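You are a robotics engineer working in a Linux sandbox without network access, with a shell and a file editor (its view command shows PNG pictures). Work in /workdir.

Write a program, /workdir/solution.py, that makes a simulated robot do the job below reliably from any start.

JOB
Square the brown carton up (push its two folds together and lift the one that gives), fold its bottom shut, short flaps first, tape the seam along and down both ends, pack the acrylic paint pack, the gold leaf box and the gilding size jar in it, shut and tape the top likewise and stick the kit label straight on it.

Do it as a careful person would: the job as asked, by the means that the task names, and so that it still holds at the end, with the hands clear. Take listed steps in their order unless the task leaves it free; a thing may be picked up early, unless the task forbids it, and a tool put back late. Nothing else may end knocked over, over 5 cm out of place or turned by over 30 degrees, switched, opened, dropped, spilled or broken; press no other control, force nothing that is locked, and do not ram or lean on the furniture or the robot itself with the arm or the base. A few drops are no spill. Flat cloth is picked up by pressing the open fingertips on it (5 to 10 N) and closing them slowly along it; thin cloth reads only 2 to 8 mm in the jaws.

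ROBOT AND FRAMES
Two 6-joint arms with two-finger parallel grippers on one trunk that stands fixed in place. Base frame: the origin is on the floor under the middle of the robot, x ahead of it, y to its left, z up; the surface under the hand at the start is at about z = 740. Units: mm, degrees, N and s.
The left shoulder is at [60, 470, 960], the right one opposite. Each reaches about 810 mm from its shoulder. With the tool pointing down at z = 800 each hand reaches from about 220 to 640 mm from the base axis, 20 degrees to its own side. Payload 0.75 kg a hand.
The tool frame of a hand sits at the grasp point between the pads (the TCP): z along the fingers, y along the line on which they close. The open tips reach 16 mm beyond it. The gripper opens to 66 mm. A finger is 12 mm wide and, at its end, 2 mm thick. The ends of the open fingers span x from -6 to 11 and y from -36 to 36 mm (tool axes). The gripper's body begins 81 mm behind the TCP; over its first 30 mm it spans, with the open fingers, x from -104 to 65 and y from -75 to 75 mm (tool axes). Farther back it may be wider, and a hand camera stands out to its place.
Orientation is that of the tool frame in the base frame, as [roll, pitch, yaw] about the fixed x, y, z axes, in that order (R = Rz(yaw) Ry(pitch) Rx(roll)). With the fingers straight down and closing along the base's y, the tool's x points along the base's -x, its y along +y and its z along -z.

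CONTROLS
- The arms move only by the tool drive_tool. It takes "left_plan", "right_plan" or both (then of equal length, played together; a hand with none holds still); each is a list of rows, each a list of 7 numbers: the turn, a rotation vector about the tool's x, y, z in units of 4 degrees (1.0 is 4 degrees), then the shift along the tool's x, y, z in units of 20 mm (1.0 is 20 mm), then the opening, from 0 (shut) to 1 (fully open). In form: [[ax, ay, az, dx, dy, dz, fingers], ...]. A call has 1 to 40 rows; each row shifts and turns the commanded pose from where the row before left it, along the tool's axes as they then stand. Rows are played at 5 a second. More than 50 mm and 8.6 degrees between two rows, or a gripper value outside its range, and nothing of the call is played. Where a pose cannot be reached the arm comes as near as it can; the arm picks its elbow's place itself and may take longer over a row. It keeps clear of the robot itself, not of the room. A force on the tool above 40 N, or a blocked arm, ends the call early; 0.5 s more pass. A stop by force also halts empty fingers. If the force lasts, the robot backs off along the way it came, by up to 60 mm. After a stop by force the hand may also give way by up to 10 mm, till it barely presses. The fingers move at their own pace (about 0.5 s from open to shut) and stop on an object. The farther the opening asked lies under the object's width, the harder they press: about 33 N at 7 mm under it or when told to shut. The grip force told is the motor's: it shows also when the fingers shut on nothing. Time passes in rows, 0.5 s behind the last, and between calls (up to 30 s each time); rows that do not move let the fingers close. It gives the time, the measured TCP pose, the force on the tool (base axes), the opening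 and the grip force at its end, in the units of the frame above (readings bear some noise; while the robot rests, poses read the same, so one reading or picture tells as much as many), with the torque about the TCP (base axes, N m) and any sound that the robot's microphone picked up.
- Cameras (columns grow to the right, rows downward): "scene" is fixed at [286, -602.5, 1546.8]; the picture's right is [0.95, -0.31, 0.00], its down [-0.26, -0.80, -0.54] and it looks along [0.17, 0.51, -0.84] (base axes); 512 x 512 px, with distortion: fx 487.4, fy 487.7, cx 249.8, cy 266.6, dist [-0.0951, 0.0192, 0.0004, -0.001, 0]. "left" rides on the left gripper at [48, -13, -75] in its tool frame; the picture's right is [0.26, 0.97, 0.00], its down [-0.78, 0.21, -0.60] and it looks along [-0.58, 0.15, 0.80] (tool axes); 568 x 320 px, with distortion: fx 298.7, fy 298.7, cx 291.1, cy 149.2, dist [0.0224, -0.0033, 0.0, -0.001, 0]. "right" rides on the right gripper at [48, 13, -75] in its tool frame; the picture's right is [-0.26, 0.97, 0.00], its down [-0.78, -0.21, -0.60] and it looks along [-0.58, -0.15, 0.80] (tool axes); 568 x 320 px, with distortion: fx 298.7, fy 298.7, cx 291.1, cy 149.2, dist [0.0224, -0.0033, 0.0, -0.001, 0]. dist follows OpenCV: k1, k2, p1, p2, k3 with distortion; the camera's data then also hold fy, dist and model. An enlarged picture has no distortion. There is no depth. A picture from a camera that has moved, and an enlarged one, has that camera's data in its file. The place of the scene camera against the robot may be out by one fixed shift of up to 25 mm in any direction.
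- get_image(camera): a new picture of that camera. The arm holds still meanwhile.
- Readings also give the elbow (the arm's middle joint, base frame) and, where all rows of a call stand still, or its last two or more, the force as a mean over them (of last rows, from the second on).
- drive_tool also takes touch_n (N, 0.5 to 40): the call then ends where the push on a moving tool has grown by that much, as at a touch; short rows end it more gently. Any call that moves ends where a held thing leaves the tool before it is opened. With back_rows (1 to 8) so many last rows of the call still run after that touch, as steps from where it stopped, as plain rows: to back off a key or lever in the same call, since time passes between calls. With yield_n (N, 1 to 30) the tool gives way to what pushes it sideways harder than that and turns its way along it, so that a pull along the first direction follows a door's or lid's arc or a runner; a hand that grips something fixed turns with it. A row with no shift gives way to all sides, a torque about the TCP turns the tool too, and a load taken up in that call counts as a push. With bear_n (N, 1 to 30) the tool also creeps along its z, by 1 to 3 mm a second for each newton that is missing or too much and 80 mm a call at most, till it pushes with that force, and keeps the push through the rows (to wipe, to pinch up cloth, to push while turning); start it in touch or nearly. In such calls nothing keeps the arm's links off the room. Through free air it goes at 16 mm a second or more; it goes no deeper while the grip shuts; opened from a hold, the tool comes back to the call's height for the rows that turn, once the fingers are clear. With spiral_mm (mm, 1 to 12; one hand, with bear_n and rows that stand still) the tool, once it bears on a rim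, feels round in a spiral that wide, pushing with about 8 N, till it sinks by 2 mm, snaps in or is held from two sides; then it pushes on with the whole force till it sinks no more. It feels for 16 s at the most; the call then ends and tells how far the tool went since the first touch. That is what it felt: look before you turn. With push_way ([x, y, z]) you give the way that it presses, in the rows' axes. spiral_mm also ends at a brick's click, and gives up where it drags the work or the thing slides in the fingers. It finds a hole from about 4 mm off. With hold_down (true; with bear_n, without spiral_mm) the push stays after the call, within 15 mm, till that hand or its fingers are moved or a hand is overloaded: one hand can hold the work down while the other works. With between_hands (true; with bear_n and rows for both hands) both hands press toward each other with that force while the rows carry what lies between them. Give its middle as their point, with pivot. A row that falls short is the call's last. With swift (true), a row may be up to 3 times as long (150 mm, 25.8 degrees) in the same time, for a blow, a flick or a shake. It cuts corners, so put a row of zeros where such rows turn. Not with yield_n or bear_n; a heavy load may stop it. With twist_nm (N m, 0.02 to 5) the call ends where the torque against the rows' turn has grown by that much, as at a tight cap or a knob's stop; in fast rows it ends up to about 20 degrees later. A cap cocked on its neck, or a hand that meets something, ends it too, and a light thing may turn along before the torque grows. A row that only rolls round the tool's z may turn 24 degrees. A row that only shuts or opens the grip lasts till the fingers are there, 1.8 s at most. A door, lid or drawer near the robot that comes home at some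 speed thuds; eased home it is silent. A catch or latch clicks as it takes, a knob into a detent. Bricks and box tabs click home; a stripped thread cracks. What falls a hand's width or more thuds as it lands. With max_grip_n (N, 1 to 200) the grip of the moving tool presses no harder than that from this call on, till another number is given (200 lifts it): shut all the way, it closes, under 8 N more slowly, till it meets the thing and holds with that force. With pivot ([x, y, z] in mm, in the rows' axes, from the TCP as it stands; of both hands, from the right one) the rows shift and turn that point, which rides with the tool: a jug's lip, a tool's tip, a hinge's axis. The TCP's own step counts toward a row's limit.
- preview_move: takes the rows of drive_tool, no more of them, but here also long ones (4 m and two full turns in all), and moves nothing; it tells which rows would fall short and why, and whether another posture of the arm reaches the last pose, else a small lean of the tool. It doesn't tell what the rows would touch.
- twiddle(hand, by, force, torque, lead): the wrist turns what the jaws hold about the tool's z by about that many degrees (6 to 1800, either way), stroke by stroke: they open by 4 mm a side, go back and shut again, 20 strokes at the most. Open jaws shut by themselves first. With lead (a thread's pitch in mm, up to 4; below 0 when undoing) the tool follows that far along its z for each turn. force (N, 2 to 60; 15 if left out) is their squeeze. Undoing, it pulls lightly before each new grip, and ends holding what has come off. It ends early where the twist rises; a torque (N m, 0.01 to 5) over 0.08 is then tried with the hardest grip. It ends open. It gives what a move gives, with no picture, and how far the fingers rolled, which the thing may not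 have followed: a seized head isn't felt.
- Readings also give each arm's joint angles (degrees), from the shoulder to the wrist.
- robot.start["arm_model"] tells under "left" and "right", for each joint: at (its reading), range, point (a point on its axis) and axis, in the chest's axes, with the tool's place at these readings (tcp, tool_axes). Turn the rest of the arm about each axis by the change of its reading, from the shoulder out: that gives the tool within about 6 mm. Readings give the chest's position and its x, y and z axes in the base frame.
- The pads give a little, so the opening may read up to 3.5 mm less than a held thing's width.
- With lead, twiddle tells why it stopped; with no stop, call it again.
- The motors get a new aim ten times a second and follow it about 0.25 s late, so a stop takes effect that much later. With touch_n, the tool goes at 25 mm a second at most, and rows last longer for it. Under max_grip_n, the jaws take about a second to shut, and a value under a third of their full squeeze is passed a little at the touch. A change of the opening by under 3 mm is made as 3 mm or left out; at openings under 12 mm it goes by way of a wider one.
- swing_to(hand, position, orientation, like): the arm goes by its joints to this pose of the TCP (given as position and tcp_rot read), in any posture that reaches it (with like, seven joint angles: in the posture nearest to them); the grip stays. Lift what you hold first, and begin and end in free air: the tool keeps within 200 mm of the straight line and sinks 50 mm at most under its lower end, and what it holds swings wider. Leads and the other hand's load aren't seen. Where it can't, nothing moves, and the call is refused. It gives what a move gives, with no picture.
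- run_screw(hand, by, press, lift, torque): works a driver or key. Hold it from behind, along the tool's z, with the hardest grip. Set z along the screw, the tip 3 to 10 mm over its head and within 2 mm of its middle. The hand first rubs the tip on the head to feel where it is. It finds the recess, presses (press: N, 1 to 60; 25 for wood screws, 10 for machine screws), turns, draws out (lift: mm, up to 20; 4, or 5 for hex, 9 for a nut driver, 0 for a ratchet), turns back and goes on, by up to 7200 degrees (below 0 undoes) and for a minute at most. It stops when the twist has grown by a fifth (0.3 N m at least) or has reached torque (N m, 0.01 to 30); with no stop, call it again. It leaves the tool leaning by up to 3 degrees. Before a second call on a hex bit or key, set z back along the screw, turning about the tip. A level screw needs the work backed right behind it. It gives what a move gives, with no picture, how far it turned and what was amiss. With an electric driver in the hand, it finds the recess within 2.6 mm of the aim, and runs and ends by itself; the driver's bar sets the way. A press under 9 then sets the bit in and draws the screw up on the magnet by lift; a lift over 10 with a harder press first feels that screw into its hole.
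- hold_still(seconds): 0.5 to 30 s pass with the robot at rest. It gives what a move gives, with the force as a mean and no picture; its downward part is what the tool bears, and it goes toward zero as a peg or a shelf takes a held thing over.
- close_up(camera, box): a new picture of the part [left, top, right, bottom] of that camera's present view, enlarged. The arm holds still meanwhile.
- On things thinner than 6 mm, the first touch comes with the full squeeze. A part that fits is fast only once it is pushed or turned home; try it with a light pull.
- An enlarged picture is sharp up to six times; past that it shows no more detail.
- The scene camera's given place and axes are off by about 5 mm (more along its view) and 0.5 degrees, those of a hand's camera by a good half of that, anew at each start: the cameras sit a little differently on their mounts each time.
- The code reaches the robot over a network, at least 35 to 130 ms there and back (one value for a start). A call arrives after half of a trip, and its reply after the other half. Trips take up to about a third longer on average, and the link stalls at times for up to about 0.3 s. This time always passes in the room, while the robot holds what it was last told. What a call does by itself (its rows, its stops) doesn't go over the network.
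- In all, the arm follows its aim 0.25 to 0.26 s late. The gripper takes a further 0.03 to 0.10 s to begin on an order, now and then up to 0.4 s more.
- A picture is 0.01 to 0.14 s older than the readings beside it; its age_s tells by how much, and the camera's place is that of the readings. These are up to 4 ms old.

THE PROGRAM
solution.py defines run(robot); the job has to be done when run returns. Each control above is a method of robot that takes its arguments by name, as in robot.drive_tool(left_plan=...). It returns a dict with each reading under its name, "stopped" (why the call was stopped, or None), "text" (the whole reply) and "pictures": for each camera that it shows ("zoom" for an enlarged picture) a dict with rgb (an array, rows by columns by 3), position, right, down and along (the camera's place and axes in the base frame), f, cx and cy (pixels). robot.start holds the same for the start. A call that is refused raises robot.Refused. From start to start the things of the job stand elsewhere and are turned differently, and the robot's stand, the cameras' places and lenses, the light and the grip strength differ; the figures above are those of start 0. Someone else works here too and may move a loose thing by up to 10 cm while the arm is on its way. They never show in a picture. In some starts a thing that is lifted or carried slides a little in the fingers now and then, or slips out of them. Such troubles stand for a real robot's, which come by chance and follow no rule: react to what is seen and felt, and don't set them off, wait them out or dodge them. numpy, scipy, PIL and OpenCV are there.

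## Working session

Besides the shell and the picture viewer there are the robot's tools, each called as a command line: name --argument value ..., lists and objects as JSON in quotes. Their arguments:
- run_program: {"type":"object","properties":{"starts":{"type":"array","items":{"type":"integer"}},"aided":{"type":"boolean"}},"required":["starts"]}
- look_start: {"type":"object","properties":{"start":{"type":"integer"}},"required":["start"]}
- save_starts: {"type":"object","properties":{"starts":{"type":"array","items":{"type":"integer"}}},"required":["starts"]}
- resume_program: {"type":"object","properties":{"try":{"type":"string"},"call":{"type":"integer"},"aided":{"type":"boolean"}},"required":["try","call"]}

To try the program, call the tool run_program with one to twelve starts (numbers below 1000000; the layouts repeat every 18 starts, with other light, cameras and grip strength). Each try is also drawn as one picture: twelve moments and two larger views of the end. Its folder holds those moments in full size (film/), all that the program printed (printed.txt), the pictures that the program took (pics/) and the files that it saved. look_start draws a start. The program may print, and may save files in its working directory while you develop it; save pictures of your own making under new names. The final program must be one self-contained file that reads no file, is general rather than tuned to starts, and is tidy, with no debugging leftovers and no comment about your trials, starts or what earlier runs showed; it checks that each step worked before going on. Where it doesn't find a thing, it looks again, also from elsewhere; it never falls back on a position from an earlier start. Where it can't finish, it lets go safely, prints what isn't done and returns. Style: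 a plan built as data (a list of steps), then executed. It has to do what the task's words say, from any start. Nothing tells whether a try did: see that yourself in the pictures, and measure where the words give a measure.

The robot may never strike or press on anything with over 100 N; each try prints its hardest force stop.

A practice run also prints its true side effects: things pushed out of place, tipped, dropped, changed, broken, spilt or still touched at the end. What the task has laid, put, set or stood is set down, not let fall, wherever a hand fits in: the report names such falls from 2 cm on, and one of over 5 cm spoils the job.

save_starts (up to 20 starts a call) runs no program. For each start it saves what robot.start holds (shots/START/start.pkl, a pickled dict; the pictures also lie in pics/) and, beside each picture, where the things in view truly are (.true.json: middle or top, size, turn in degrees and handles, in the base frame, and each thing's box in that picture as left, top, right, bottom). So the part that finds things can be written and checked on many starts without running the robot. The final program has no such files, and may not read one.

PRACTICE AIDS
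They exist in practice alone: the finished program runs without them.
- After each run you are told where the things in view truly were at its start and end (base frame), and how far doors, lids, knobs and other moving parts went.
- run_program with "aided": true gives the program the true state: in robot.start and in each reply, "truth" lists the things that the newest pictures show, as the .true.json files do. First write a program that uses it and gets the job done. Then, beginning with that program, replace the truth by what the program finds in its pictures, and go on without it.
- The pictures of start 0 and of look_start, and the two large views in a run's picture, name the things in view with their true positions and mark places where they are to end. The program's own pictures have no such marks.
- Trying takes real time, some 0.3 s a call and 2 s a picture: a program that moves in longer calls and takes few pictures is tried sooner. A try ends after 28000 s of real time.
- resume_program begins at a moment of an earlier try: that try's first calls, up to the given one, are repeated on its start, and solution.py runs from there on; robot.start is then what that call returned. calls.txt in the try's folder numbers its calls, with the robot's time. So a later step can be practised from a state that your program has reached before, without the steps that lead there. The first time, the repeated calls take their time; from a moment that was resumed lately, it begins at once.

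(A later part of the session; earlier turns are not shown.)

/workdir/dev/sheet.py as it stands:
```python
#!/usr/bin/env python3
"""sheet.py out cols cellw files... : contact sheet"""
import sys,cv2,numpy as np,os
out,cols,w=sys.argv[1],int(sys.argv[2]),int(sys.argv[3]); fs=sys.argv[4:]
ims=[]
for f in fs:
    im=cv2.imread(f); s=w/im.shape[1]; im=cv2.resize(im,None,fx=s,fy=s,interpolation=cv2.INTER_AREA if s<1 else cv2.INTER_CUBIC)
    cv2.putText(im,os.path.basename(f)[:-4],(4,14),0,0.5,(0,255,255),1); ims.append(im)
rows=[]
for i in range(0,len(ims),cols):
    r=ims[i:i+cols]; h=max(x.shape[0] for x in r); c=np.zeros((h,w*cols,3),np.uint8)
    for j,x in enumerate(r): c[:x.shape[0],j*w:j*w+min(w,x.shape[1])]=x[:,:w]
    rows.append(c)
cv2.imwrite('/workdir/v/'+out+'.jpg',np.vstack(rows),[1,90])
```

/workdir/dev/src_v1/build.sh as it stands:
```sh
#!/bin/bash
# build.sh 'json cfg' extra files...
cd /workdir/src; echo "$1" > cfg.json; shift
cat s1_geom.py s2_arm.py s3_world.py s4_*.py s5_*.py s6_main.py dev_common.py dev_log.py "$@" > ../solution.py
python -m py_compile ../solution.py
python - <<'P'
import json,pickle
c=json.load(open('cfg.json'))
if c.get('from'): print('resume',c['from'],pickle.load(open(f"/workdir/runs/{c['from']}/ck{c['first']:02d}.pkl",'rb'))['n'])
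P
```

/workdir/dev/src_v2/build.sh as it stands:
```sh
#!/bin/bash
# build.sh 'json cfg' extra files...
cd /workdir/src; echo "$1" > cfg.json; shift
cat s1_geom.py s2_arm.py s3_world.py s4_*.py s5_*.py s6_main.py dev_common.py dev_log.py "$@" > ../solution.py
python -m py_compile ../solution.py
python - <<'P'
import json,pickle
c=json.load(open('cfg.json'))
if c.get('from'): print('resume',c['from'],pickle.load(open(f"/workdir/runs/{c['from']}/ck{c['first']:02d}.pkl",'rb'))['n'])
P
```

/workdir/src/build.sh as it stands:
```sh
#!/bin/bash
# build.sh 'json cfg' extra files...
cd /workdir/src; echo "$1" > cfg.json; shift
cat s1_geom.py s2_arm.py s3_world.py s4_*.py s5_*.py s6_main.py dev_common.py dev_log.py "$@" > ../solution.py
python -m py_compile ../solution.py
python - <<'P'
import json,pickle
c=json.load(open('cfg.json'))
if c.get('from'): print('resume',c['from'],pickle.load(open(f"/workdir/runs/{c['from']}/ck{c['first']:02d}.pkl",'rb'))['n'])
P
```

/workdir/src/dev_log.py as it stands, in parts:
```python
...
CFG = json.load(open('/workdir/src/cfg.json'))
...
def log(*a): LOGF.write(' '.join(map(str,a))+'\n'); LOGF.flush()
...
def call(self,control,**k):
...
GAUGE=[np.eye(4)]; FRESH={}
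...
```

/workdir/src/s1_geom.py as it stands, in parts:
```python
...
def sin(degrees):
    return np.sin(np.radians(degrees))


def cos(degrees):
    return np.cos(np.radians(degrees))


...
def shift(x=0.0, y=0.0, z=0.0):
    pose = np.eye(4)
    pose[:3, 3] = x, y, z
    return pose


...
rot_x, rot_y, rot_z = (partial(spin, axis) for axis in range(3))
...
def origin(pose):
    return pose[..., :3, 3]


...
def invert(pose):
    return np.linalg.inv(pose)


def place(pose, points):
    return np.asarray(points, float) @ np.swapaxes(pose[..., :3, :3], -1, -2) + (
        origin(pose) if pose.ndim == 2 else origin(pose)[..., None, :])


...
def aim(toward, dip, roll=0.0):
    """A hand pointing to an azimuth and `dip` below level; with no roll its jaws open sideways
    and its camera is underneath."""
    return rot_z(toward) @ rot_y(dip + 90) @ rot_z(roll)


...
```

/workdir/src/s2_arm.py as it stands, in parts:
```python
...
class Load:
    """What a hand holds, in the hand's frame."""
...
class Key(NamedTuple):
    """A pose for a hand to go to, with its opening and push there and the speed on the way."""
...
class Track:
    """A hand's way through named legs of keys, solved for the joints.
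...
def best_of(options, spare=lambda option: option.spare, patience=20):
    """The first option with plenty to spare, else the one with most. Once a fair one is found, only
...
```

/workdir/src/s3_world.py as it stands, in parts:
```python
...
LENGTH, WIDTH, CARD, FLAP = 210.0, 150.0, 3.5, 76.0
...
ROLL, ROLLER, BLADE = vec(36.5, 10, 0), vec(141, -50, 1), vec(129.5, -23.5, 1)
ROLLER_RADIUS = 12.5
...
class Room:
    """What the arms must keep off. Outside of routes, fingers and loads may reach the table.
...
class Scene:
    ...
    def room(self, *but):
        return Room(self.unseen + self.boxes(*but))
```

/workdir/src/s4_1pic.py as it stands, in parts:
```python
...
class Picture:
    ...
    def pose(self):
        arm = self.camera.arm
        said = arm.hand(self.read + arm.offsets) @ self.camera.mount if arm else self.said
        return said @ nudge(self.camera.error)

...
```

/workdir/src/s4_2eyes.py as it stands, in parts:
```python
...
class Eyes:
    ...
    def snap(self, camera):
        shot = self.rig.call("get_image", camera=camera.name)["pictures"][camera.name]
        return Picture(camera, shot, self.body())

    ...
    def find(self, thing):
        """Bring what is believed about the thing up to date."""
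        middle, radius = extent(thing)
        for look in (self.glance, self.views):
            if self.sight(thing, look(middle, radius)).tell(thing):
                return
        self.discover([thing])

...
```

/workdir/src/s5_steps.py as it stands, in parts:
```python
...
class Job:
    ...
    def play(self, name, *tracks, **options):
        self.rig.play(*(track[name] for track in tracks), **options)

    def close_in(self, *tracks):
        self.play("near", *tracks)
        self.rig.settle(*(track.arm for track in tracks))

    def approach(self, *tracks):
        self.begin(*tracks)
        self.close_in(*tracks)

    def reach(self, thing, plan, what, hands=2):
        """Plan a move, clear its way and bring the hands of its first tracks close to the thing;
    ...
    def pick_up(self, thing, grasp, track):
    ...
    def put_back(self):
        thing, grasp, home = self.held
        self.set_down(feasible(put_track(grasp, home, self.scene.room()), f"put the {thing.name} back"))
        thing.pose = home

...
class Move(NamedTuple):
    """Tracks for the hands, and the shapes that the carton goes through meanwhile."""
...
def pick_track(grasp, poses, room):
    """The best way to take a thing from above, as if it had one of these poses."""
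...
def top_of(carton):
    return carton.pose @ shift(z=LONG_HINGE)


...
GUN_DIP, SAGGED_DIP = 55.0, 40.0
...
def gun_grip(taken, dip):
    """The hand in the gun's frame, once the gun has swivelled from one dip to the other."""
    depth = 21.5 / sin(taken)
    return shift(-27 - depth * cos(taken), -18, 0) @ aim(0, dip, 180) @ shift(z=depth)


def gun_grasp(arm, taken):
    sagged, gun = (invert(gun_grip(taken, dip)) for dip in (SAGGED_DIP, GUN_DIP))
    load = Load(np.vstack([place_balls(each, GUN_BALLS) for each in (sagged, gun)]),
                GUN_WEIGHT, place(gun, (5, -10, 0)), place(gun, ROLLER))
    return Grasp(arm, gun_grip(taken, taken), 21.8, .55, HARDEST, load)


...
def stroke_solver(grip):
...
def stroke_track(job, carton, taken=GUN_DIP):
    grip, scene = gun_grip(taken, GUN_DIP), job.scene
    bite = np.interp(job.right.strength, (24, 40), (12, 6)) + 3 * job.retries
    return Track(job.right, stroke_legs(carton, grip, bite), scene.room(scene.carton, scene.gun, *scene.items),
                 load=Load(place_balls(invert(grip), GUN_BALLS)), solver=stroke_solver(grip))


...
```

resume_program --try "074_start36" --call 294 --aided true

```text
start 36: the program ran to its end; ended at 768 s after 51 calls; force stops 0; side effects: kit carton back bottom is still touched; kit gun is still touched; picture: runs/082_start36/film.png
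truly, at the start (base frame, mm): brown carton middle [408.0, -153.0, 742.0], turned -72.0 degrees; acrylic paint pack middle [326.0, 235.0, 754.0], turned -7.0 degrees; brown carton inside top [366.0, -167.0, 818.0], turned -72.0 degrees; gold leaf box middle [314.0, 109.0, 756.0], turned 82.0 degrees; gilding size jar middle [406.0, 82.0, 760.0], turned -163.0 degrees; kit label middle [539.0, 113.0, 815.0], turned -102.0 degrees; brown carton left bottom flap middle [318.0, -151.0, 748.0], turned to 0.0 degrees (shut 90.0, open 0.0); brown carton front bottom flap middle [324.0, -181.0, 742.0], turned to 0.0 degrees (shut 90.0, open 0.0); brown carton left wall middle [399.0, -125.0, 748.0], turned to 2.0 degrees (shut 90.0, open 0.0); brown carton left top flap middle [480.0, -98.0, 748.0], turned to 0.0 degrees (shut 90.0, open 0.0); brown carton front top flap middle [493.0, -126.0, 742.0], turned to 0.0 degrees (shut 90.0, open 0.0); brown carton back bottom flap middle [370.0, -323.0, 751.0], turned to 0.0 degrees (shut 90.0, open 0.0); brown carton back wall middle [455.0, -296.0, 751.0], turned to 178.0 degrees (shut 90.0, open 0.0); brown carton back top flap middle [539.0, -268.0, 751.0], turned to 0.0 degrees (shut 90.0, open 0.0); label feeder middle [564.0, 108.0, 777.0], turned -102.0 degrees
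truly, at the end (base frame, mm): brown carton middle [315.0, -147.0, 866.0], turned -53.0 degrees; acrylic paint pack middle [326.0, 235.0, 754.0], turned -7.0 degrees; brown carton inside top [377.0, -101.0, 911.0], turned -53.0 degrees; gold leaf box middle [287.0, 386.0, 756.0], turned 180.0 degrees; gilding size jar middle [413.0, 411.0, 761.0], turned -163.0 degrees; kit label middle [539.0, 113.0, 815.0], turned -102.0 degrees; red tape gun middle [331.0, -120.0, 1105.0], turned -54.0 degrees; brown carton left bottom flap middle [336.0, -47.0, 913.0], turned to 89.9 degrees (shut 90.0, open 0.0); brown carton back bottom flap middle [409.0, -80.0, 917.0], turned to 90.3 degrees (shut 90.0, open 0.0); brown carton back wall middle [439.0, -57.0, 866.0], turned to 90.7 degrees (shut 90.0, open 0.0); brown carton left wall middle [314.0, -16.0, 866.0], turned to 89.3 degrees (shut 90.0, open 0.0); brown carton front bottom flap middle [346.0, -124.0, 917.0], turned to 90.1 degrees (shut 90.0, open 0.0); brown carton back top flap middle [439.0, -57.0, 778.0], turned to 0.0 degrees (shut 90.0, open 0.0); brown carton left top flap middle [314.0, -16.0, 782.0], turned to -0.0 degrees (shut 90.0, open 0.0); brown carton right wall middle [441.0, -188.0, 866.0], turned to 89.3 degrees (shut 90.0, open 0.0); label feeder middle [564.0, 108.0, 777.0], turned -102.0 degrees
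truly, parts that move: brown carton left bottom flap turns from 90 (shut) to 0 (open) degrees: 0 at the start, 0 to 90 on the way, 89.9 at the end; brown carton front bottom flap turns from 90 (shut) to 0 (open) degrees: 0 at the start, 0 to 90.3 on the way, 90.1 at the end; brown carton left wall turns from 90 (shut) to 0 (open) degrees: 2 at the start, 2 to 89.3 on the way, 89.3 at the end; brown carton left top flap turns from 90 (shut) to 0 (open) degrees: 0 at the start, 0 to 0 on the way, -0 at the end; brown carton front top flap turns from 90 (shut) to 0 (open) degrees: 0 at the start, -3.5 to 0.3 on the way, 0.3 at the end; brown carton back bottom flap turns from 90 (shut) to 0 (open) degrees: 0 at the start, 0 to 90.3 on the way, 90.3 at the end; brown carton back wall turns from 90 (shut) to 0 (open) degrees: 178 at the start, 90.7 to 178 on the way, 90.7 at the end; brown carton back top flap turns from 90 (shut) to 0 (open) degrees: 0 at the start, 0 to 3 on the way, 0 at the end
```

```bash
cd /workdir; sed 's/  */ /g' runs/082_start36/log.txt | cut -c1-150; python dev/sheet.py a 5 320 runs/082_start36/snap_*.jpg
```

```text
 299 press l [390 -21 925] e[ 1.4 0.6 -0.7] r0.4 F[ 1 0 17] w0.0
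 300 confirm False [125/155 d0.9 n1 p2] tape gun [ 465.4 -552.9] 34 err [-0.7 -0.9] -0.7
 302 find None [123/153 d0.9 n6 p2] tape gun [ 465.5 -552.9] 34 err [-0.7 -0.9] -0.7
 305 confirm True [123/151 d0.9 n1 p2] tape gun [ 465.1 -552.7] 34 err [-1. -0.7] -0.5
 308 confirm True [82/113 d1.0 n1 p2] tape gun [ 465.1 -552.9] 35 err [-1.1 -1. ] -0.4
 313 lift r [ 451 -582 824] e[-2.7 0.8 -3.8] r0.8 F[ -2 0 -10] w21.8
 320 seat r [ 386 -260 1057] e[ 2.1 -0.5 -5.8] r0.6 F[-7 -1 -6] w21.8
 321 round r [ 507 -244 1030] e[ 0.9 -2.3 -6.9] r0.5 F[-9 -4 -5] w21.8
spare 12.0
 326 a r [ 409 -195 1104] e[ 1. -1.7 3. ] r0.7 F[-4 -5 -1] w21.8
 true [[405.0, -220.0, 1076.0], -59.0, 90]
 in hand [ 35.4 -16.7 0.9]
 328 hop8 r [ 408 -194 1108] e[-0.2 -0.3 -1.2] r0.6 F[ 0 -1 -10] w21.8
 true [[403.0, -219.0, 1080.0], -63.0, 89]
 in hand [ 35.7 -16.7 0.2]
 330 on8 r [ 397 -177 1104] e[ 1.4 -1.4 2.8] r0.7 F[-3 -6 -2] w21.8
 true [[392.0, -202.0, 1076.0], -59.0, 90]
 in hand [ 35.4 -16.5 0.6]
 332 hop18 r [ 396 -175 1121] e[0.6 0.4 1.6] r0.2 F[ 1 -1 -10] w21.8
 true [[391.0, -200.0, 1092.0], -59.0, 90]
 in hand [ 35.9 -16.5 0.8]
 334 on18 r [ 383 -160 1104] e[ 1. -2. 2.9] r0.8 F[-3 -7 -3] w21.8
 true [[378.0, -185.0, 1076.0], -60.0, 90]
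 in hand [ 35.7 -16.5 0.2]
 336 hop35 r [ 381 -159 1137] e[-1. -0.8 1.1] r0.3 F[ 1 0 -8] w21.8
 true [[376.0, -183.0, 1109.0], -56.0, 90]
 in hand [ 35.5 -15.9 0.4]
 338 on35 r [ 372 -142 1104] e[ 2.2 -2.4 3.1] r1.1 F[-2 -6 0] w21.8
 true [[367.0, -168.0, 1076.0], -54.0, 90]
 in hand [ 35.7 -17.2 0.6]
 340 air r [ 352 -116 1111] e[-0. -0.4 1.5] r0.4 F[-2 -9 -8] w21.8
 true [[347.0, -141.0, 1082.0], -54.0, 90]
 in hand [ 35.7 -16.6 0.9]
 342 on r [ 337 -97 1104] e[ 0.4 -1.5 3.2] r0.9 F[-1 -8 -3] w21.8
 true [[333.0, -122.0, 1076.0], -54.0, 90]
 in hand [ 35.3 -16.8 1.1]
 344 off r [ 336 -95 1134] e[-1. 0.2 2.5] r0.5 F[ 1 1 -10] w21.8
 true [[331.0, -120.0, 1105.0], -54.0, 90]
 in hand [ 35.6 -16.3 0.8]
end 345 real 244
```

View /workdir/v/a.jpg

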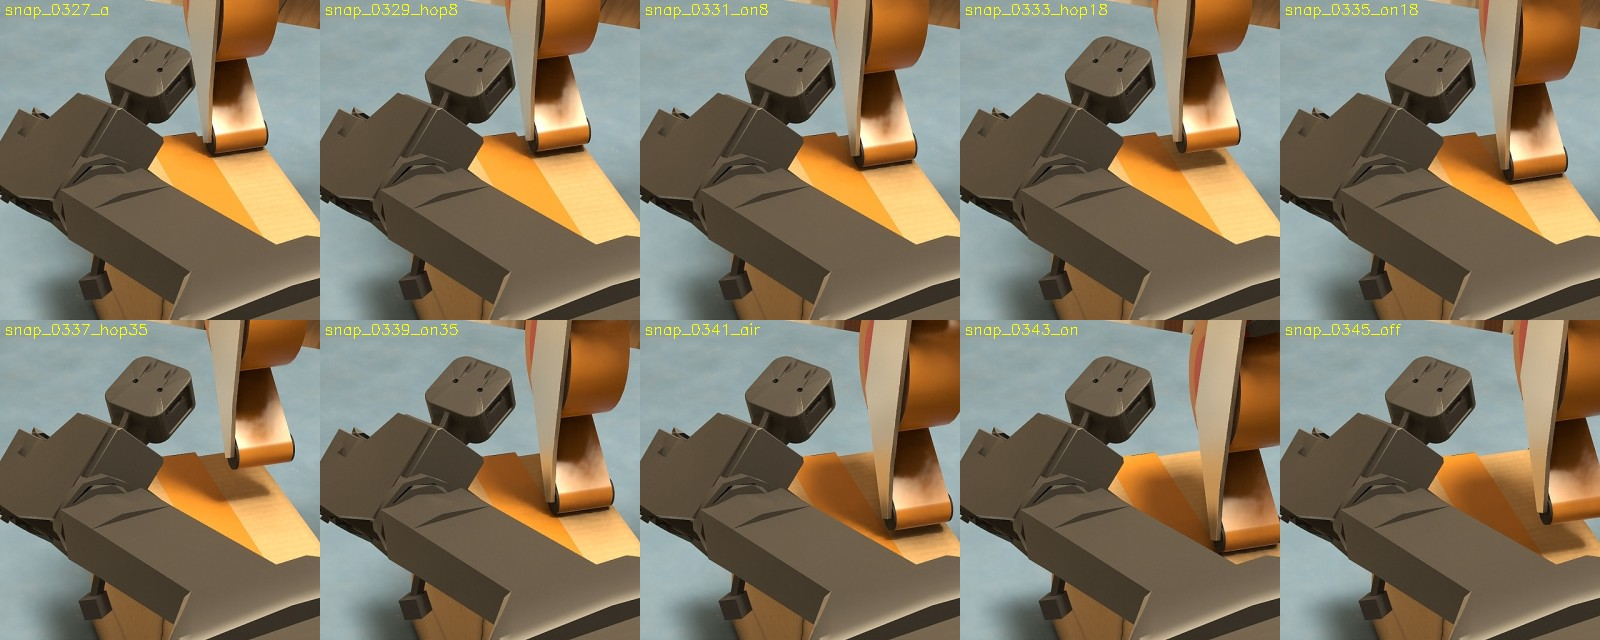

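```bash
cd /workdir; ls dev dev/* | head -60; cat > /tmp/e3.py <<'E'
def fetch_gun(job):
    scene, gun = job.scene, job.scene.gun
    def option(taken):
        grasp = gun_grasp(job.right, taken)
        handle = shift(*origin(grasp.pose))
        askew = (gun.pose @ handle @ rot_z(turn) @ invert(handle) for turn in (0, 6, -6, 12, -12))
        return Move((pick_track(grasp, askew, scene.room(gun)), stroke_track(job, scene.carton, taken)), grasp=grasp)
    move = job.reach(gun, lambda: best_of(map(option, (GUN_DIP, 50, 46))), "tape the seam", hands=1)
    fetch, stroke = move.tracks
    job.pick_up(gun, move.grasp, fetch)
    job.approach(stroke); job.play("seat", stroke); job.play("round", stroke)
def experiment(job):
    scene=job.scene; carton=scene.carton
    fetch_gun(job)
    grip=gun_grip(GUN_DIP,GUN_DIP); top=top_of(carton)@shift(z=CARD/2); corner=LENGTH/2+CARD; side=corner+ROLLER_RADIUS
    def key(along, up, slant=-88, push=0, press=0, across=0, **how):
        gun = top @ shift(along, across, up) @ rot_y(-slant) @ rot_x(-90) @ shift(*-ROLLER)
        return Key(gun @ grip, 0, top[:3, :3] @ (push, 0, -press), **how)
    R=ROLLER_RADIUS; b=CFG.get('bite',12)
    legs={'near':[key(-side-20,-42)],'touch':[key(-side,-42,pace=6),key(b-side,-42,push=8,rows=6)],
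          'rise':[key(b-side,-4,push=8,pace=4)],
          'ease':[key(-side,-4,push=0,rows=6)],
          'hop':[key(-side,R+10,pace=4)],
          'over':[key(-corner+4,R+10,pace=4)],
          'down':[key(-corner+4,R,pace=4),key(-corner+4,R,press=8,rows=3)],
          'on':[key(-corner+30,R,press=8,pace=5)],
          'hop2':[key(-corner+30,R+25,pace=4)],
          'on2':[key(-corner+30,R,pace=4),key(-corner+30,R,press=8,rows=3),key(-corner+55,R,press=8,pace=5)],
          'air':[key(-corner+55,R+8,pace=4),key(-corner+85,R+8,pace=4)],
          'on3':[key(-corner+85,R,pace=4),key(-corner+85,R,press=8,rows=3),key(-corner+105,R,press=8,pace=5)]}
    t=Track(job.right,legs,Room([]),load=Load(),solver=stroke_solver(grip)); log('spare',t.spare)
    job.close_in(t)
    for n in list(legs)[1:]:
        job.play(n,t); snap(job.rig,n)
E
cd src; ./build.sh '{"from":"076_start36","first":17,"upto":17,"zoom":[220,100,340,220],"watch":["red tape gun"]}' /tmp/e3.py
```

```text
dev/007_start13.pkl
dev/007_start8.pkl
dev/col0.py
dev/dry.py
dev/e1.py
dev/e10.py
dev/e11.py
dev/e12.py
dev/e13.py
dev/e14.py
dev/e15.py
dev/e16.py
dev/e17.py
dev/e18.py
dev/e2.py
dev/e3.py
dev/e4.py
dev/e5.py
dev/e6.py
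dev/e7.py
dev/e8.py
dev/e9.py
dev/grid.py
dev/gun0.py
dev/gun1.py
dev/kin.py
dev/lay.py
dev/lib0.py
dev/lib1.py
dev/mk.sh
dev/p.sh
dev/s040.pkl
dev/s042.pkl
dev/s043.pkl
dev/s044.pkl
dev/s046.pkl
dev/sheet.py
dev/steps0.py
dev/steps1.py
dev/steps2.py
dev/t.py
dev/t2.py
dev/t3.py
dev/t4.py
dev/t5.py
dev/tape0.py
dev/vis0.py

dev:
007_start13.pkl
007_start8.pkl
col0.py
dry.py
e1.py
e10.py
e11.py
e12.py
e13.py
e14.py
e15.py
resume 076_start36 569
```

resume_program --try "076_start36" --call 569 --aided true

```text
start 36: the program ran to its end; ended at 1299 s after 52 calls; force stops 0; side effects: kit carton back top is still touched; kit carton front top is still touched; kit gun is still touched; picture: runs/083_start36/film.png
truly, at the start (base frame, mm): brown carton middle [408.0, -153.0, 742.0], turned -72.0 degrees; acrylic paint pack middle [326.0, 235.0, 754.0], turned -7.0 degrees; brown carton inside top [366.0, -167.0, 818.0], turned -72.0 degrees; gold leaf box middle [314.0, 109.0, 756.0], turned 82.0 degrees; gilding size jar middle [406.0, 82.0, 760.0], turned -163.0 degrees; kit label middle [539.0, 113.0, 815.0], turned -102.0 degrees; brown carton left bottom flap middle [318.0, -151.0, 748.0], turned to 0.0 degrees (shut 90.0, open 0.0); brown carton front bottom flap middle [324.0, -181.0, 742.0], turned to 0.0 degrees (shut 90.0, open 0.0); brown carton left wall middle [399.0, -125.0, 748.0], turned to 2.0 degrees (shut 90.0, open 0.0); brown carton left top flap middle [480.0, -98.0, 748.0], turned to 0.0 degrees (shut 90.0, open 0.0); brown carton front top flap middle [493.0, -126.0, 742.0], turned to 0.0 degrees (shut 90.0, open 0.0); brown carton back bottom flap middle [370.0, -323.0, 751.0], turned to 0.0 degrees (shut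 90.0, open 0.0); brown carton back wall middle [455.0, -296.0, 751.0], turned to 178.0 degrees (shut 90.0, open 0.0); brown carton back top flap middle [539.0, -268.0, 751.0], turned to 0.0 degrees (shut 90.0, open 0.0); label feeder middle [564.0, 108.0, 777.0], turned -102.0 degrees
truly, at the end (base frame, mm): brown carton middle [431.0, -113.0, 792.0], turned -56.0 degrees; kit label middle [539.0, 113.0, 815.0], turned -102.0 degrees; brown carton left top flap middle [330.0, -100.0, 839.0], turned to 90.0 degrees (shut 90.0, open 0.0); red tape gun middle [410.0, -208.0, 994.0], turned 84.0 degrees; brown carton left wall middle [308.0, -69.0, 792.0], turned to 89.3 degrees (shut 90.0, open 0.0); brown carton front top flap middle [399.0, -134.0, 843.0], turned to 90.3 degrees (shut 90.0, open 0.0); brown carton back top flap middle [337.0, -179.0, 843.0], turned to 90.3 degrees (shut 90.0, open 0.0); brown carton back wall middle [305.0, -201.0, 792.0], turned to 90.7 degrees (shut 90.0, open 0.0); brown carton right top flap middle [406.0, -214.0, 839.0], turned to 90.0 degrees (shut 90.0, open 0.0); brown carton right wall middle [428.0, -245.0, 792.0], turned to 89.3 degrees (shut 90.0, open 0.0); label feeder middle [564.0, 108.0, 777.0], turned -102.0 degrees; leaflet middle [787.0, -136.0, 873.0], turned -87.0 degrees
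truly, parts that move: brown carton left bottom flap turns from 90 (shut) to 0 (open) degrees: 0 at the start, 0 to 0 on the way, 0 at the end; brown carton front bottom flap turns from 90 (shut) to 0 (open) degrees: 0 at the start, 0 to 0 on the way, 0 at the end; brown carton left wall turns from 90 (shut) to 0 (open) degrees: 2 at the start, 2 to 89.3 on the way, 89.3 at the end; brown carton left top flap turns from 90 (shut) to 0 (open) degrees: 0 at the start, 0 to 90 on the way, 90 at the end; brown carton front top flap turns from 90 (shut) to 0 (open) degrees: 0 at the start, 0 to 90.3 on the way, 90.3 at the end; brown carton back bottom flap turns from 90 (shut) to 0 (open) degrees: 0 at the start, 0 to 0 on the way, 0 at the end; brown carton back wall turns from 90 (shut) to 0 (open) degrees: 178 at the start, 90.7 to 178 on the way, 90.7 at the end; brown carton back top flap turns from 90 (shut) to 0 (open) degrees: 0 at the start, 0 to 90.3 on the way, 90.3 at the end
```

```bash
cd /workdir; sed 's/  */ /g' runs/083_start36/log.txt | cut -c1-150 | tail -n +7; python dev/sheet.py a 6 266 runs/083_start36/snap_*.jpg
```

```text
 595 round r [ 497 -307 965] e[ 1.8 -4.6 -0.2] r0.7 F[-8 -3 -4] w21.8
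spare 12.0
 heard: rip
 600 touch r [ 467 -261 972] e[-3. 8. 2.6] r1.8 F[ 8 -2 -4] w23.9
 true [[463.0, -287.0, 941.0], -58.0, 90]
 in hand [ 35.5 -21.9 1. ]
 heard: rip, rip
 602 rise r [ 464 -263 1004] e[-6.9 9.6 -2.7] r2.1 F[ 3 -2 -10] w24.2
 true [[459.0, -289.0, 974.0], -69.0, 89]
 in hand [ 35. -22.3 -0.2]
 604 ease r [ 474 -277 1008] e[-1.8 1.1 0. ] r0.4 F[-6 -1 -5] w21.8
 true [[468.0, -299.0, 973.0], 56.0, 93]
 in hand [ 38.6 -16.9 4.7]
 606 hop r [ 475 -279 1032] e[-1.8 1.5 -1.2] r0.4 F[ 0 2 -11] w21.8
 true [[469.0, -301.0, 997.0], 62.0, 93]
 in hand [ 39.3 -17.1 4.8]
 608 over r [ 469 -268 1036] e[1.1 0.2 2.5] r0.5 F[ 9 2 -3] w21.8
 true [[464.0, -289.0, 1001.0], 61.0, 94]
 in hand [ 38.2 -17.1 4.9]
 heard: rip
 610 down r [ 469 -269 1026] e[ 3. -4.5 1.4] r1.3 F[ 5 -4 2] w21.8
 true [[464.0, -292.0, 991.0], 30.0, 94]
 in hand [ 38.9 -17.2 4.6]
 612 on r [ 461 -258 1030] e[ 8.3 -11.8 6. ] r2.7 F[11 -3 0] w22.7
 true [[458.0, -282.0, 995.0], -13.0, 93]
 in hand [ 38.7 -19.7 4.7]
 614 hop2 r [ 453 -246 1047] e[-0.9 1. -1.3] r0.6 F[ 0 1 -11] w21.8
 true [[447.0, -267.0, 1009.0], 64.0, 95]
 in hand [ 41. -17.1 6.6]
 616 on2 r [ 441 -226 1034] e[ 1.6 -1.2 10.5] r1.5 F[7 3 7] w22.0
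 true [[435.0, -247.0, 996.0], 63.0, 95]
 in hand [ 41.1 -17. 6. ]
 heard: snap, rip
 618 air r [ 423 -200 1037] e[0.4 1.3 6.1] r0.9 F[ 0 -1 -2] w21.8
 true [[418.0, -221.0, 1000.0], 65.0, 95]
 in hand [ 40.2 -17.3 6. ]
 620 on3 r [ 417 -188 1032] e[ 3.7 -0.7 9.1] r1.3 F[ 0 -3 7] w22.1
 true [[410.0, -208.0, 994.0], 84.0, 94]
 in hand [ 40.9 -16.4 4.9]
end 621 real 106
```

View /workdir/v/a.jpg

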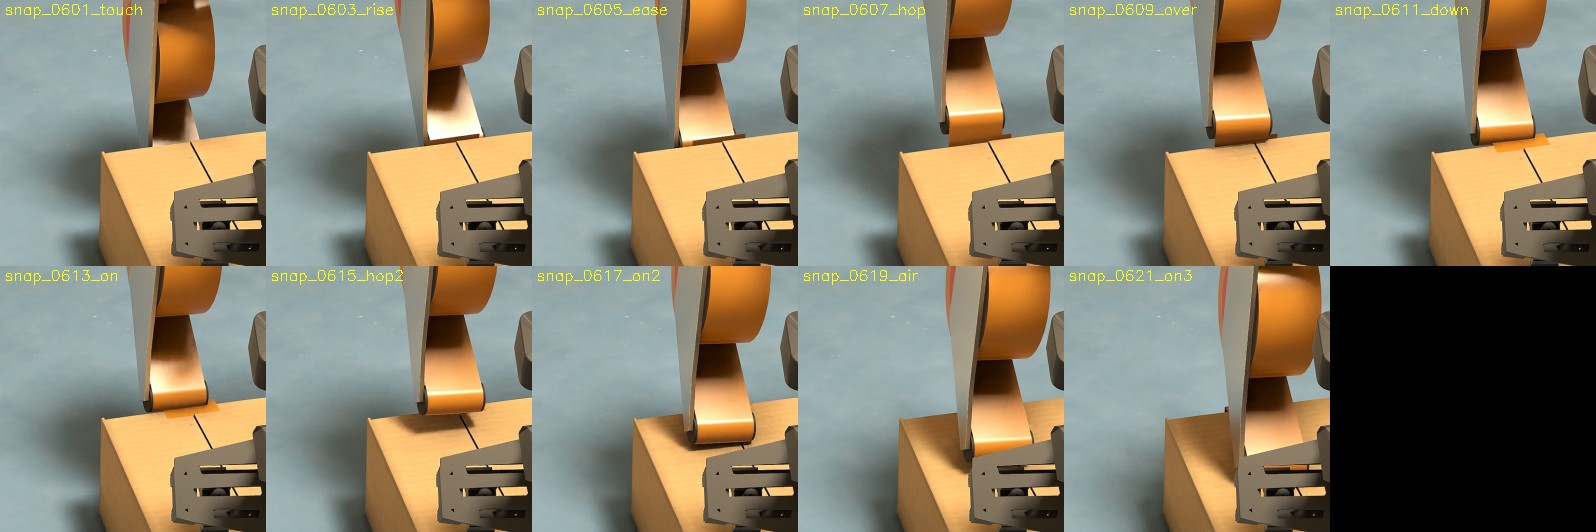

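```bash
cd /workdir; cat > /tmp/e4.py <<'E'
DEPTH=[21.5]
def gun_grip(taken, dip):
    depth = DEPTH[0] / sin(taken)
    return shift(-41.5 + (DEPTH[0]-depth*0) / math.tan(math.radians(taken)) - depth * cos(taken), -18, 0) @ aim(0, dip, 180) @ shift(z=depth)
def gun_state(job,tag):
    r=job.rig.call('get_image',camera='scene'); a=job.right
    for t in r['truth']:
        if 'tape gun' in t['name']:
            G=a.pose@invert(gun_grip(GUN_DIP,GUN_DIP))
            f=lambda p: place(invert(G),place(GAUGE[0],p))
            c,h=f(t['centre']),f(t['handles'][0])
            log('     ',tag,'centre',c,'handle',h,'swivel %.1f'%np.degrees((h-c)[2]/95),'tilt',round(t['tilt']-np.degrees(np.arccos(G[2,2])),1),'w',a.width)
def fetch_gun(job):
    scene, gun = job.scene, job.scene.gun
    def option(taken):
        grasp = gun_grasp(job.right, taken)
        handle = shift(*origin(grasp.pose))
        askew = (gun.pose @ handle @ rot_z(turn) @ invert(handle) for turn in (0, 6, -6, 12, -12))
        return Move((pick_track(grasp, askew, scene.room(gun)), stroke_track(job, scene.carton, taken)), grasp=grasp)
    move = job.reach(gun, lambda: best_of(map(option, (GUN_DIP,))), "tape the seam", hands=1)
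    fetch, stroke = move.tracks
    job.pick_up(gun, move.grasp, fetch); gun_state(job,'lift')
    job.approach(stroke); gun_state(job,'near'); job.play("seat", stroke); job.play("round", stroke); gun_state(job,'round')
def experiment(job):
  scene=job.scene; carton=scene.carton
  for DEPTH[0] in CFG['depths']:
    log('DEPTH',DEPTH[0]); fetch_gun(job)
    grip=gun_grip(GUN_DIP,GUN_DIP); top=top_of(carton)@shift(z=CARD/2); corner=LENGTH/2+CARD; side=corner+ROLLER_RADIUS
    def key(along, up, slant=-88, push=0, press=0, across=50, **how):
        gun = top @ shift(along, across, up) @ rot_y(-slant) @ rot_x(-90) @ shift(*-ROLLER)
        return Key(gun @ grip, 0, top[:3, :3] @ (push, 0, -press), **how)
    R=ROLLER_RADIUS; b=CFG.get('bite',12)
    legs={'near':[key(-side-20,-30)],'touch':[key(-side,-30,pace=6),key(b-side,-30,push=8,rows=6)],
          'ease':[key(-side,-30,push=0,rows=6),key(-side-20,-30)],'up':[key(-side-40,40)]}
    t=Track(job.right,legs,Room([]),load=Load(),solver=stroke_solver(grip)); log('spare',t.spare)
    job.close_in(t)
    for i in range(3):
        job.play('touch',t); gun_state(job,'touch'); job.play('ease',t); gun_state(job,'eased')
    job.play('up',t); job.put_back(); job.eyes.find(scene.gun)
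E
cd src; ./build.sh '{"from":"076_start36","first":17,"upto":17,"depths":[21.5,16,11],"mute":["near","leave","in","shut","open","up","ease","lift","seat","round","down"]}' /tmp/e4.py
```

```text
resume 076_start36 569
```

resume_program --try "076_start36" --call 569 --aided true

```text
start 36: the program ran to its end; ended at 1440 s after 154 calls; force stops 0; side effects: kit carton back top is still touched; kit carton front top is still touched; picture: runs/084_start36/film.png
truly, at the start (base frame, mm): brown carton middle [408.0, -153.0, 742.0], turned -72.0 degrees; acrylic paint pack middle [326.0, 235.0, 754.0], turned -7.0 degrees; brown carton inside top [366.0, -167.0, 818.0], turned -72.0 degrees; gold leaf box middle [314.0, 109.0, 756.0], turned 82.0 degrees; gilding size jar middle [406.0, 82.0, 760.0], turned -163.0 degrees; kit label middle [539.0, 113.0, 815.0], turned -102.0 degrees; brown carton left bottom flap middle [318.0, -151.0, 748.0], turned to 0.0 degrees (shut 90.0, open 0.0); brown carton front bottom flap middle [324.0, -181.0, 742.0], turned to 0.0 degrees (shut 90.0, open 0.0); brown carton left wall middle [399.0, -125.0, 748.0], turned to 2.0 degrees (shut 90.0, open 0.0); brown carton left top flap middle [480.0, -98.0, 748.0], turned to 0.0 degrees (shut 90.0, open 0.0); brown carton front top flap middle [493.0, -126.0, 742.0], turned to 0.0 degrees (shut 90.0, open 0.0); brown carton back bottom flap middle [370.0, -323.0, 751.0], turned to 0.0 degrees (shut 90.0, open 0.0); brown carton back wall middle [455.0, -296.0, 751.0], turned to 178.0 degrees (shut 90.0, open 0.0); brown carton back top flap middle [539.0, -268.0, 751.0], turned to 0.0 degrees (shut 90.0, open 0.0); label feeder middle [564.0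, 108.0, 777.0], turned -102.0 degrees
truly, at the end (base frame, mm): brown carton middle [431.0, -113.0, 792.0], turned -56.0 degrees; kit label middle [539.0, 113.0, 815.0], turned -102.0 degrees; brown carton left top flap middle [329.0, -100.0, 839.0], turned to 89.9 degrees (shut 90.0, open 0.0); brown carton left wall middle [308.0, -68.0, 792.0], turned to 89.2 degrees (shut 90.0, open 0.0); brown carton front top flap middle [399.0, -134.0, 843.0], turned to 90.2 degrees (shut 90.0, open 0.0); brown carton back top flap middle [336.0, -179.0, 843.0], turned to 90.2 degrees (shut 90.0, open 0.0); red tape gun middle [486.0, -542.0, 769.0], turned 33.0 degrees; brown carton back wall middle [305.0, -200.0, 792.0], turned to 90.8 degrees (shut 90.0, open 0.0); brown carton right top flap middle [406.0, -214.0, 839.0], turned to 89.9 degrees (shut 90.0, open 0.0); brown carton right wall middle [428.0, -245.0, 792.0], turned to 89.2 degrees (shut 90.0, open 0.0); label feeder middle [564.0, 108.0, 777.0], turned -102.0 degrees
truly, parts that move: brown carton left bottom flap turns from 90 (shut) to 0 (open) degrees: 0 at the start, 0 to 0 on the way, 0 at the end; brown carton front bottom flap turns from 90 (shut) to 0 (open) degrees: 0 at the start, 0 to 0 on the way, 0 at the end; brown carton left wall turns from 90 (shut) to 0 (open) degrees: 2 at the start, 2 to 89.3 on the way, 89.2 at the end; brown carton left top flap turns from 90 (shut) to 0 (open) degrees: 0 at the start, 0 to 89.9 on the way, 89.9 at the end; brown carton front top flap turns from 90 (shut) to 0 (open) degrees: 0 at the start, 0 to 90.2 on the way, 90.2 at the end; brown carton back bottom flap turns from 90 (shut) to 0 (open) degrees: 0 at the start, 0 to 0 on the way, 0 at the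 end; brown carton back wall turns from 90 (shut) to 0 (open) degrees: 178 at the start, 90.7 to 178 on the way, 90.8 at the end; brown carton back top flap turns from 90 (shut) to 0 (open) degrees: 0 at the start, 0 to 90.2 on the way, 90.2 at the end
```

```bash
cd /workdir; grep -v "confirm\|find" runs/084_start36/log.txt | sed 's/  */ /g' | cut -c1-150
```

```text
DEPTH 21.5
 lift centre [ 2. -0.9 -7.4] handle [-88.4 -17.8 15.5] swivel 13.8 tilt 13.6 w 21.8
 near centre [ 2. -1. -7.7] handle [-88.5 -18.7 14.5] swivel 13.4 tilt 14.0 w 21.8
 round centre [ 0.1 -1.1 -2. ] handle [-92.7 -17.9 -0.8] swivel 0.7 tilt 1.3 w 21.8
spare 12.0
 599 touch r [ 426 -292 983] e[-2.7 7.2 1.9] r1.9 F[12 -2 -2] w23.8
 touch centre [-0.4 3.2 -3. ] handle [-90.5 -27.6 0.6] swivel 2.2 tilt 1.9 w 23.8
 eased centre [ 4.6 -1.9 -4.3] handle [-89. -18.9 4.7] swivel 5.4 tilt 5.0 w 21.8
 603 touch r [ 426 -292 983] e[-2.4 6.7 2.2] r1.5 F[10 -3 -4] w23.8
 touch centre [ 3.2 2.5 -4.6] handle [-87.1 -25.8 5.5] swivel 6.1 tilt 6.0 w 23.8
 eased centre [ 7.4 -0.5 -5.9] handle [-85.2 -18.6 7.4] swivel 8.0 tilt 8.2 w 21.8
 607 touch r [ 425 -292 981] e[-3.1 6.8 0.1] r1.9 F[10 -3 -5] w23.8
 touch centre [ 5.9 3.9 -6.1] handle [-83.2 -25.8 7.4] swivel 8.1 tilt 8.2 w 23.8
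 eased centre [10.2 -1.3 -7. ] handle [-81.2 -19.3 9. ] swivel 9.6 tilt 10.1 w 21.8
DEPTH 16
 lift centre [ 3.4 0. -10.8] handle [-85.7 -17.4 17.5] swivel 17.0 tilt 17.1 w 21.8
 near centre [ 3.2 -1.5 -11.7] handle [-86.7 -18.6 15.3] swivel 16.3 tilt 17.3 w 21.8
 round centre [ 2.6 -0.5 -1.2] handle [-91.3 -17.8 -2.1] swivel -0.6 tilt -0.8 w 21.8
spare 12.0
 649 touch r [ 422 -296 988] e[-2. 5.9 3.2] r2.0 F[10 -1 0] w23.5
 touch centre [ 0.8 3.1 -1.2] handle [-89.3 -26.5 -1.8] swivel -0.4 tilt -0.5 w 23.5
 eased centre [ 4.7 -0.6 -1.8] handle [-88.1 -18.9 -0.7] swivel 0.7 tilt 0.4 w 21.8
 653 touch r [ 423 -297 988] e[-1. 5.6 3.5] r1.9 F[11 -3 -4] w23.3
 touch centre [ 4.1 3.6 -2.2] handle [-87.1 -25.4 0. ] swivel 1.3 tilt 0.5 w 23.3
 eased centre [ 7. -0.3 -1.7] handle [-85.7 -19.4 1.7] swivel 2.0 tilt 2.4 w 21.8
 657 touch r [ 423 -297 987] e[-1.3 5.2 2.9] r1.8 F[ 9 -2 -5] w23.3
 touch centre [ 5.6 3.4 -2.7] handle [-84.7 -25. 1.2] swivel 2.3 tilt 2.7 w 23.3
 eased centre [10.2 -0.4 -2.7] handle [-83.5 -19.2 2.1] swivel 2.9 tilt 3.5 w 21.8
DEPTH 11
 lift centre [ -0.5 -0.3 -14.5] handle [-87.5 -17.4 18.7] swivel 20.0 tilt 20.5 w 21.8
 near centre [ -0.8 -0.9 -14.7] handle [-88.6 -18.4 15.5] swivel 18.3 tilt 19.4 w 21.8
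 round centre [ 1.7 -0.9 -3.1] handle [-91.2 -17.6 -2.9] swivel 0.2 tilt 0.0 w 21.8
spare 12.0
 700 touch r [ 419 -300 992] e[-1.3 4.6 4.5] r1.8 F[10 -2 -3] w23.2
 touch centre [ 0.2 3.4 -2.4] handle [-90.1 -24.5 -3.2] swivel -0.5 tilt -0.4 w 23.2
 eased centre [ 3.9 -0.9 -2.4] handle [-89.9 -19.5 -2.4] swivel -0.0 tilt 0.5 w 21.8
 704 touch r [ 418 -300 992] e[-1.7 4.7 4.4] r2.1 F[ 9 -3 0] w23.3
 touch centre [ 3. 3.3 -3.4] handle [-88.2 -25. -2.5] swivel 0.5 tilt -0.3 w 23.3
 eased centre [ 6.9 -0.8 -2.4] handle [-86.9 -18.5 -1.9] swivel 0.3 tilt 0.5 w 21.8
 708 touch r [ 418 -300 992] e[-2.2 4.9 3.6] r1.8 F[ 7 -2 -4] w23.2
 touch centre [ 5.3 4. -2.3] handle [-85.9 -24.7 -1.9] swivel 0.2 tilt 0.9 w 23.2
 eased centre [ 8.7 -0.4 -2.2] handle [-84. -18.9 -0.6] swivel 1.0 tilt 1.7 w 21.8
end 723 real 320
```

```bash
cd /workdir; ls v | head -50; ls runs/003*/ runs/002*/ runs/001* 2>/dev/null | head -40
```

```text
a.jpg
a.png
all0.png
all1.png
b.jpg
film.png
lay.png
z.png
runs/002_start1/:
pics

runs/003_start0/:
calls.txt
film
film.png
pics
printed.txt
solution.py
```

```bash
cd /workdir; ls runs/003_start0/pics runs/004*/pics runs/005*/pics | grep -v json | head -40
```

```text
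runs/003_start0/pics:
000_left.png
000_right.png
000_scene.png
003_scene.png
004_right.png
005_zoom.png
006_zoom.png
007_zoom.png
008_zoom.png
009_zoom.png
010_zoom.png
011_zoom.png
012_zoom.png
013_zoom.png

runs/004_start3/pics:
000_left.png
000_right.png
000_scene.png
005_right.png
007_zoom.png
011_right.png
012_zoom.png
017_right.png
018_zoom.png
023_right.png
024_zoom.png
029_right.png
030_zoom.png
035_right.png
036_zoom.png
041_right.png
042_zoom.png
045_scene.png
046_zoom.png
047_zoom.png
048_zoom.png
049_zoom.png
```

```bash
cd /workdir; python dev/sheet.py a 5 300 runs/003_start0/pics/0{05,06,07,08,09,10,11,12,13}_zoom.png runs/004_start3/pics/04[6-9]_zoom.png
```

```text
(no output)
```

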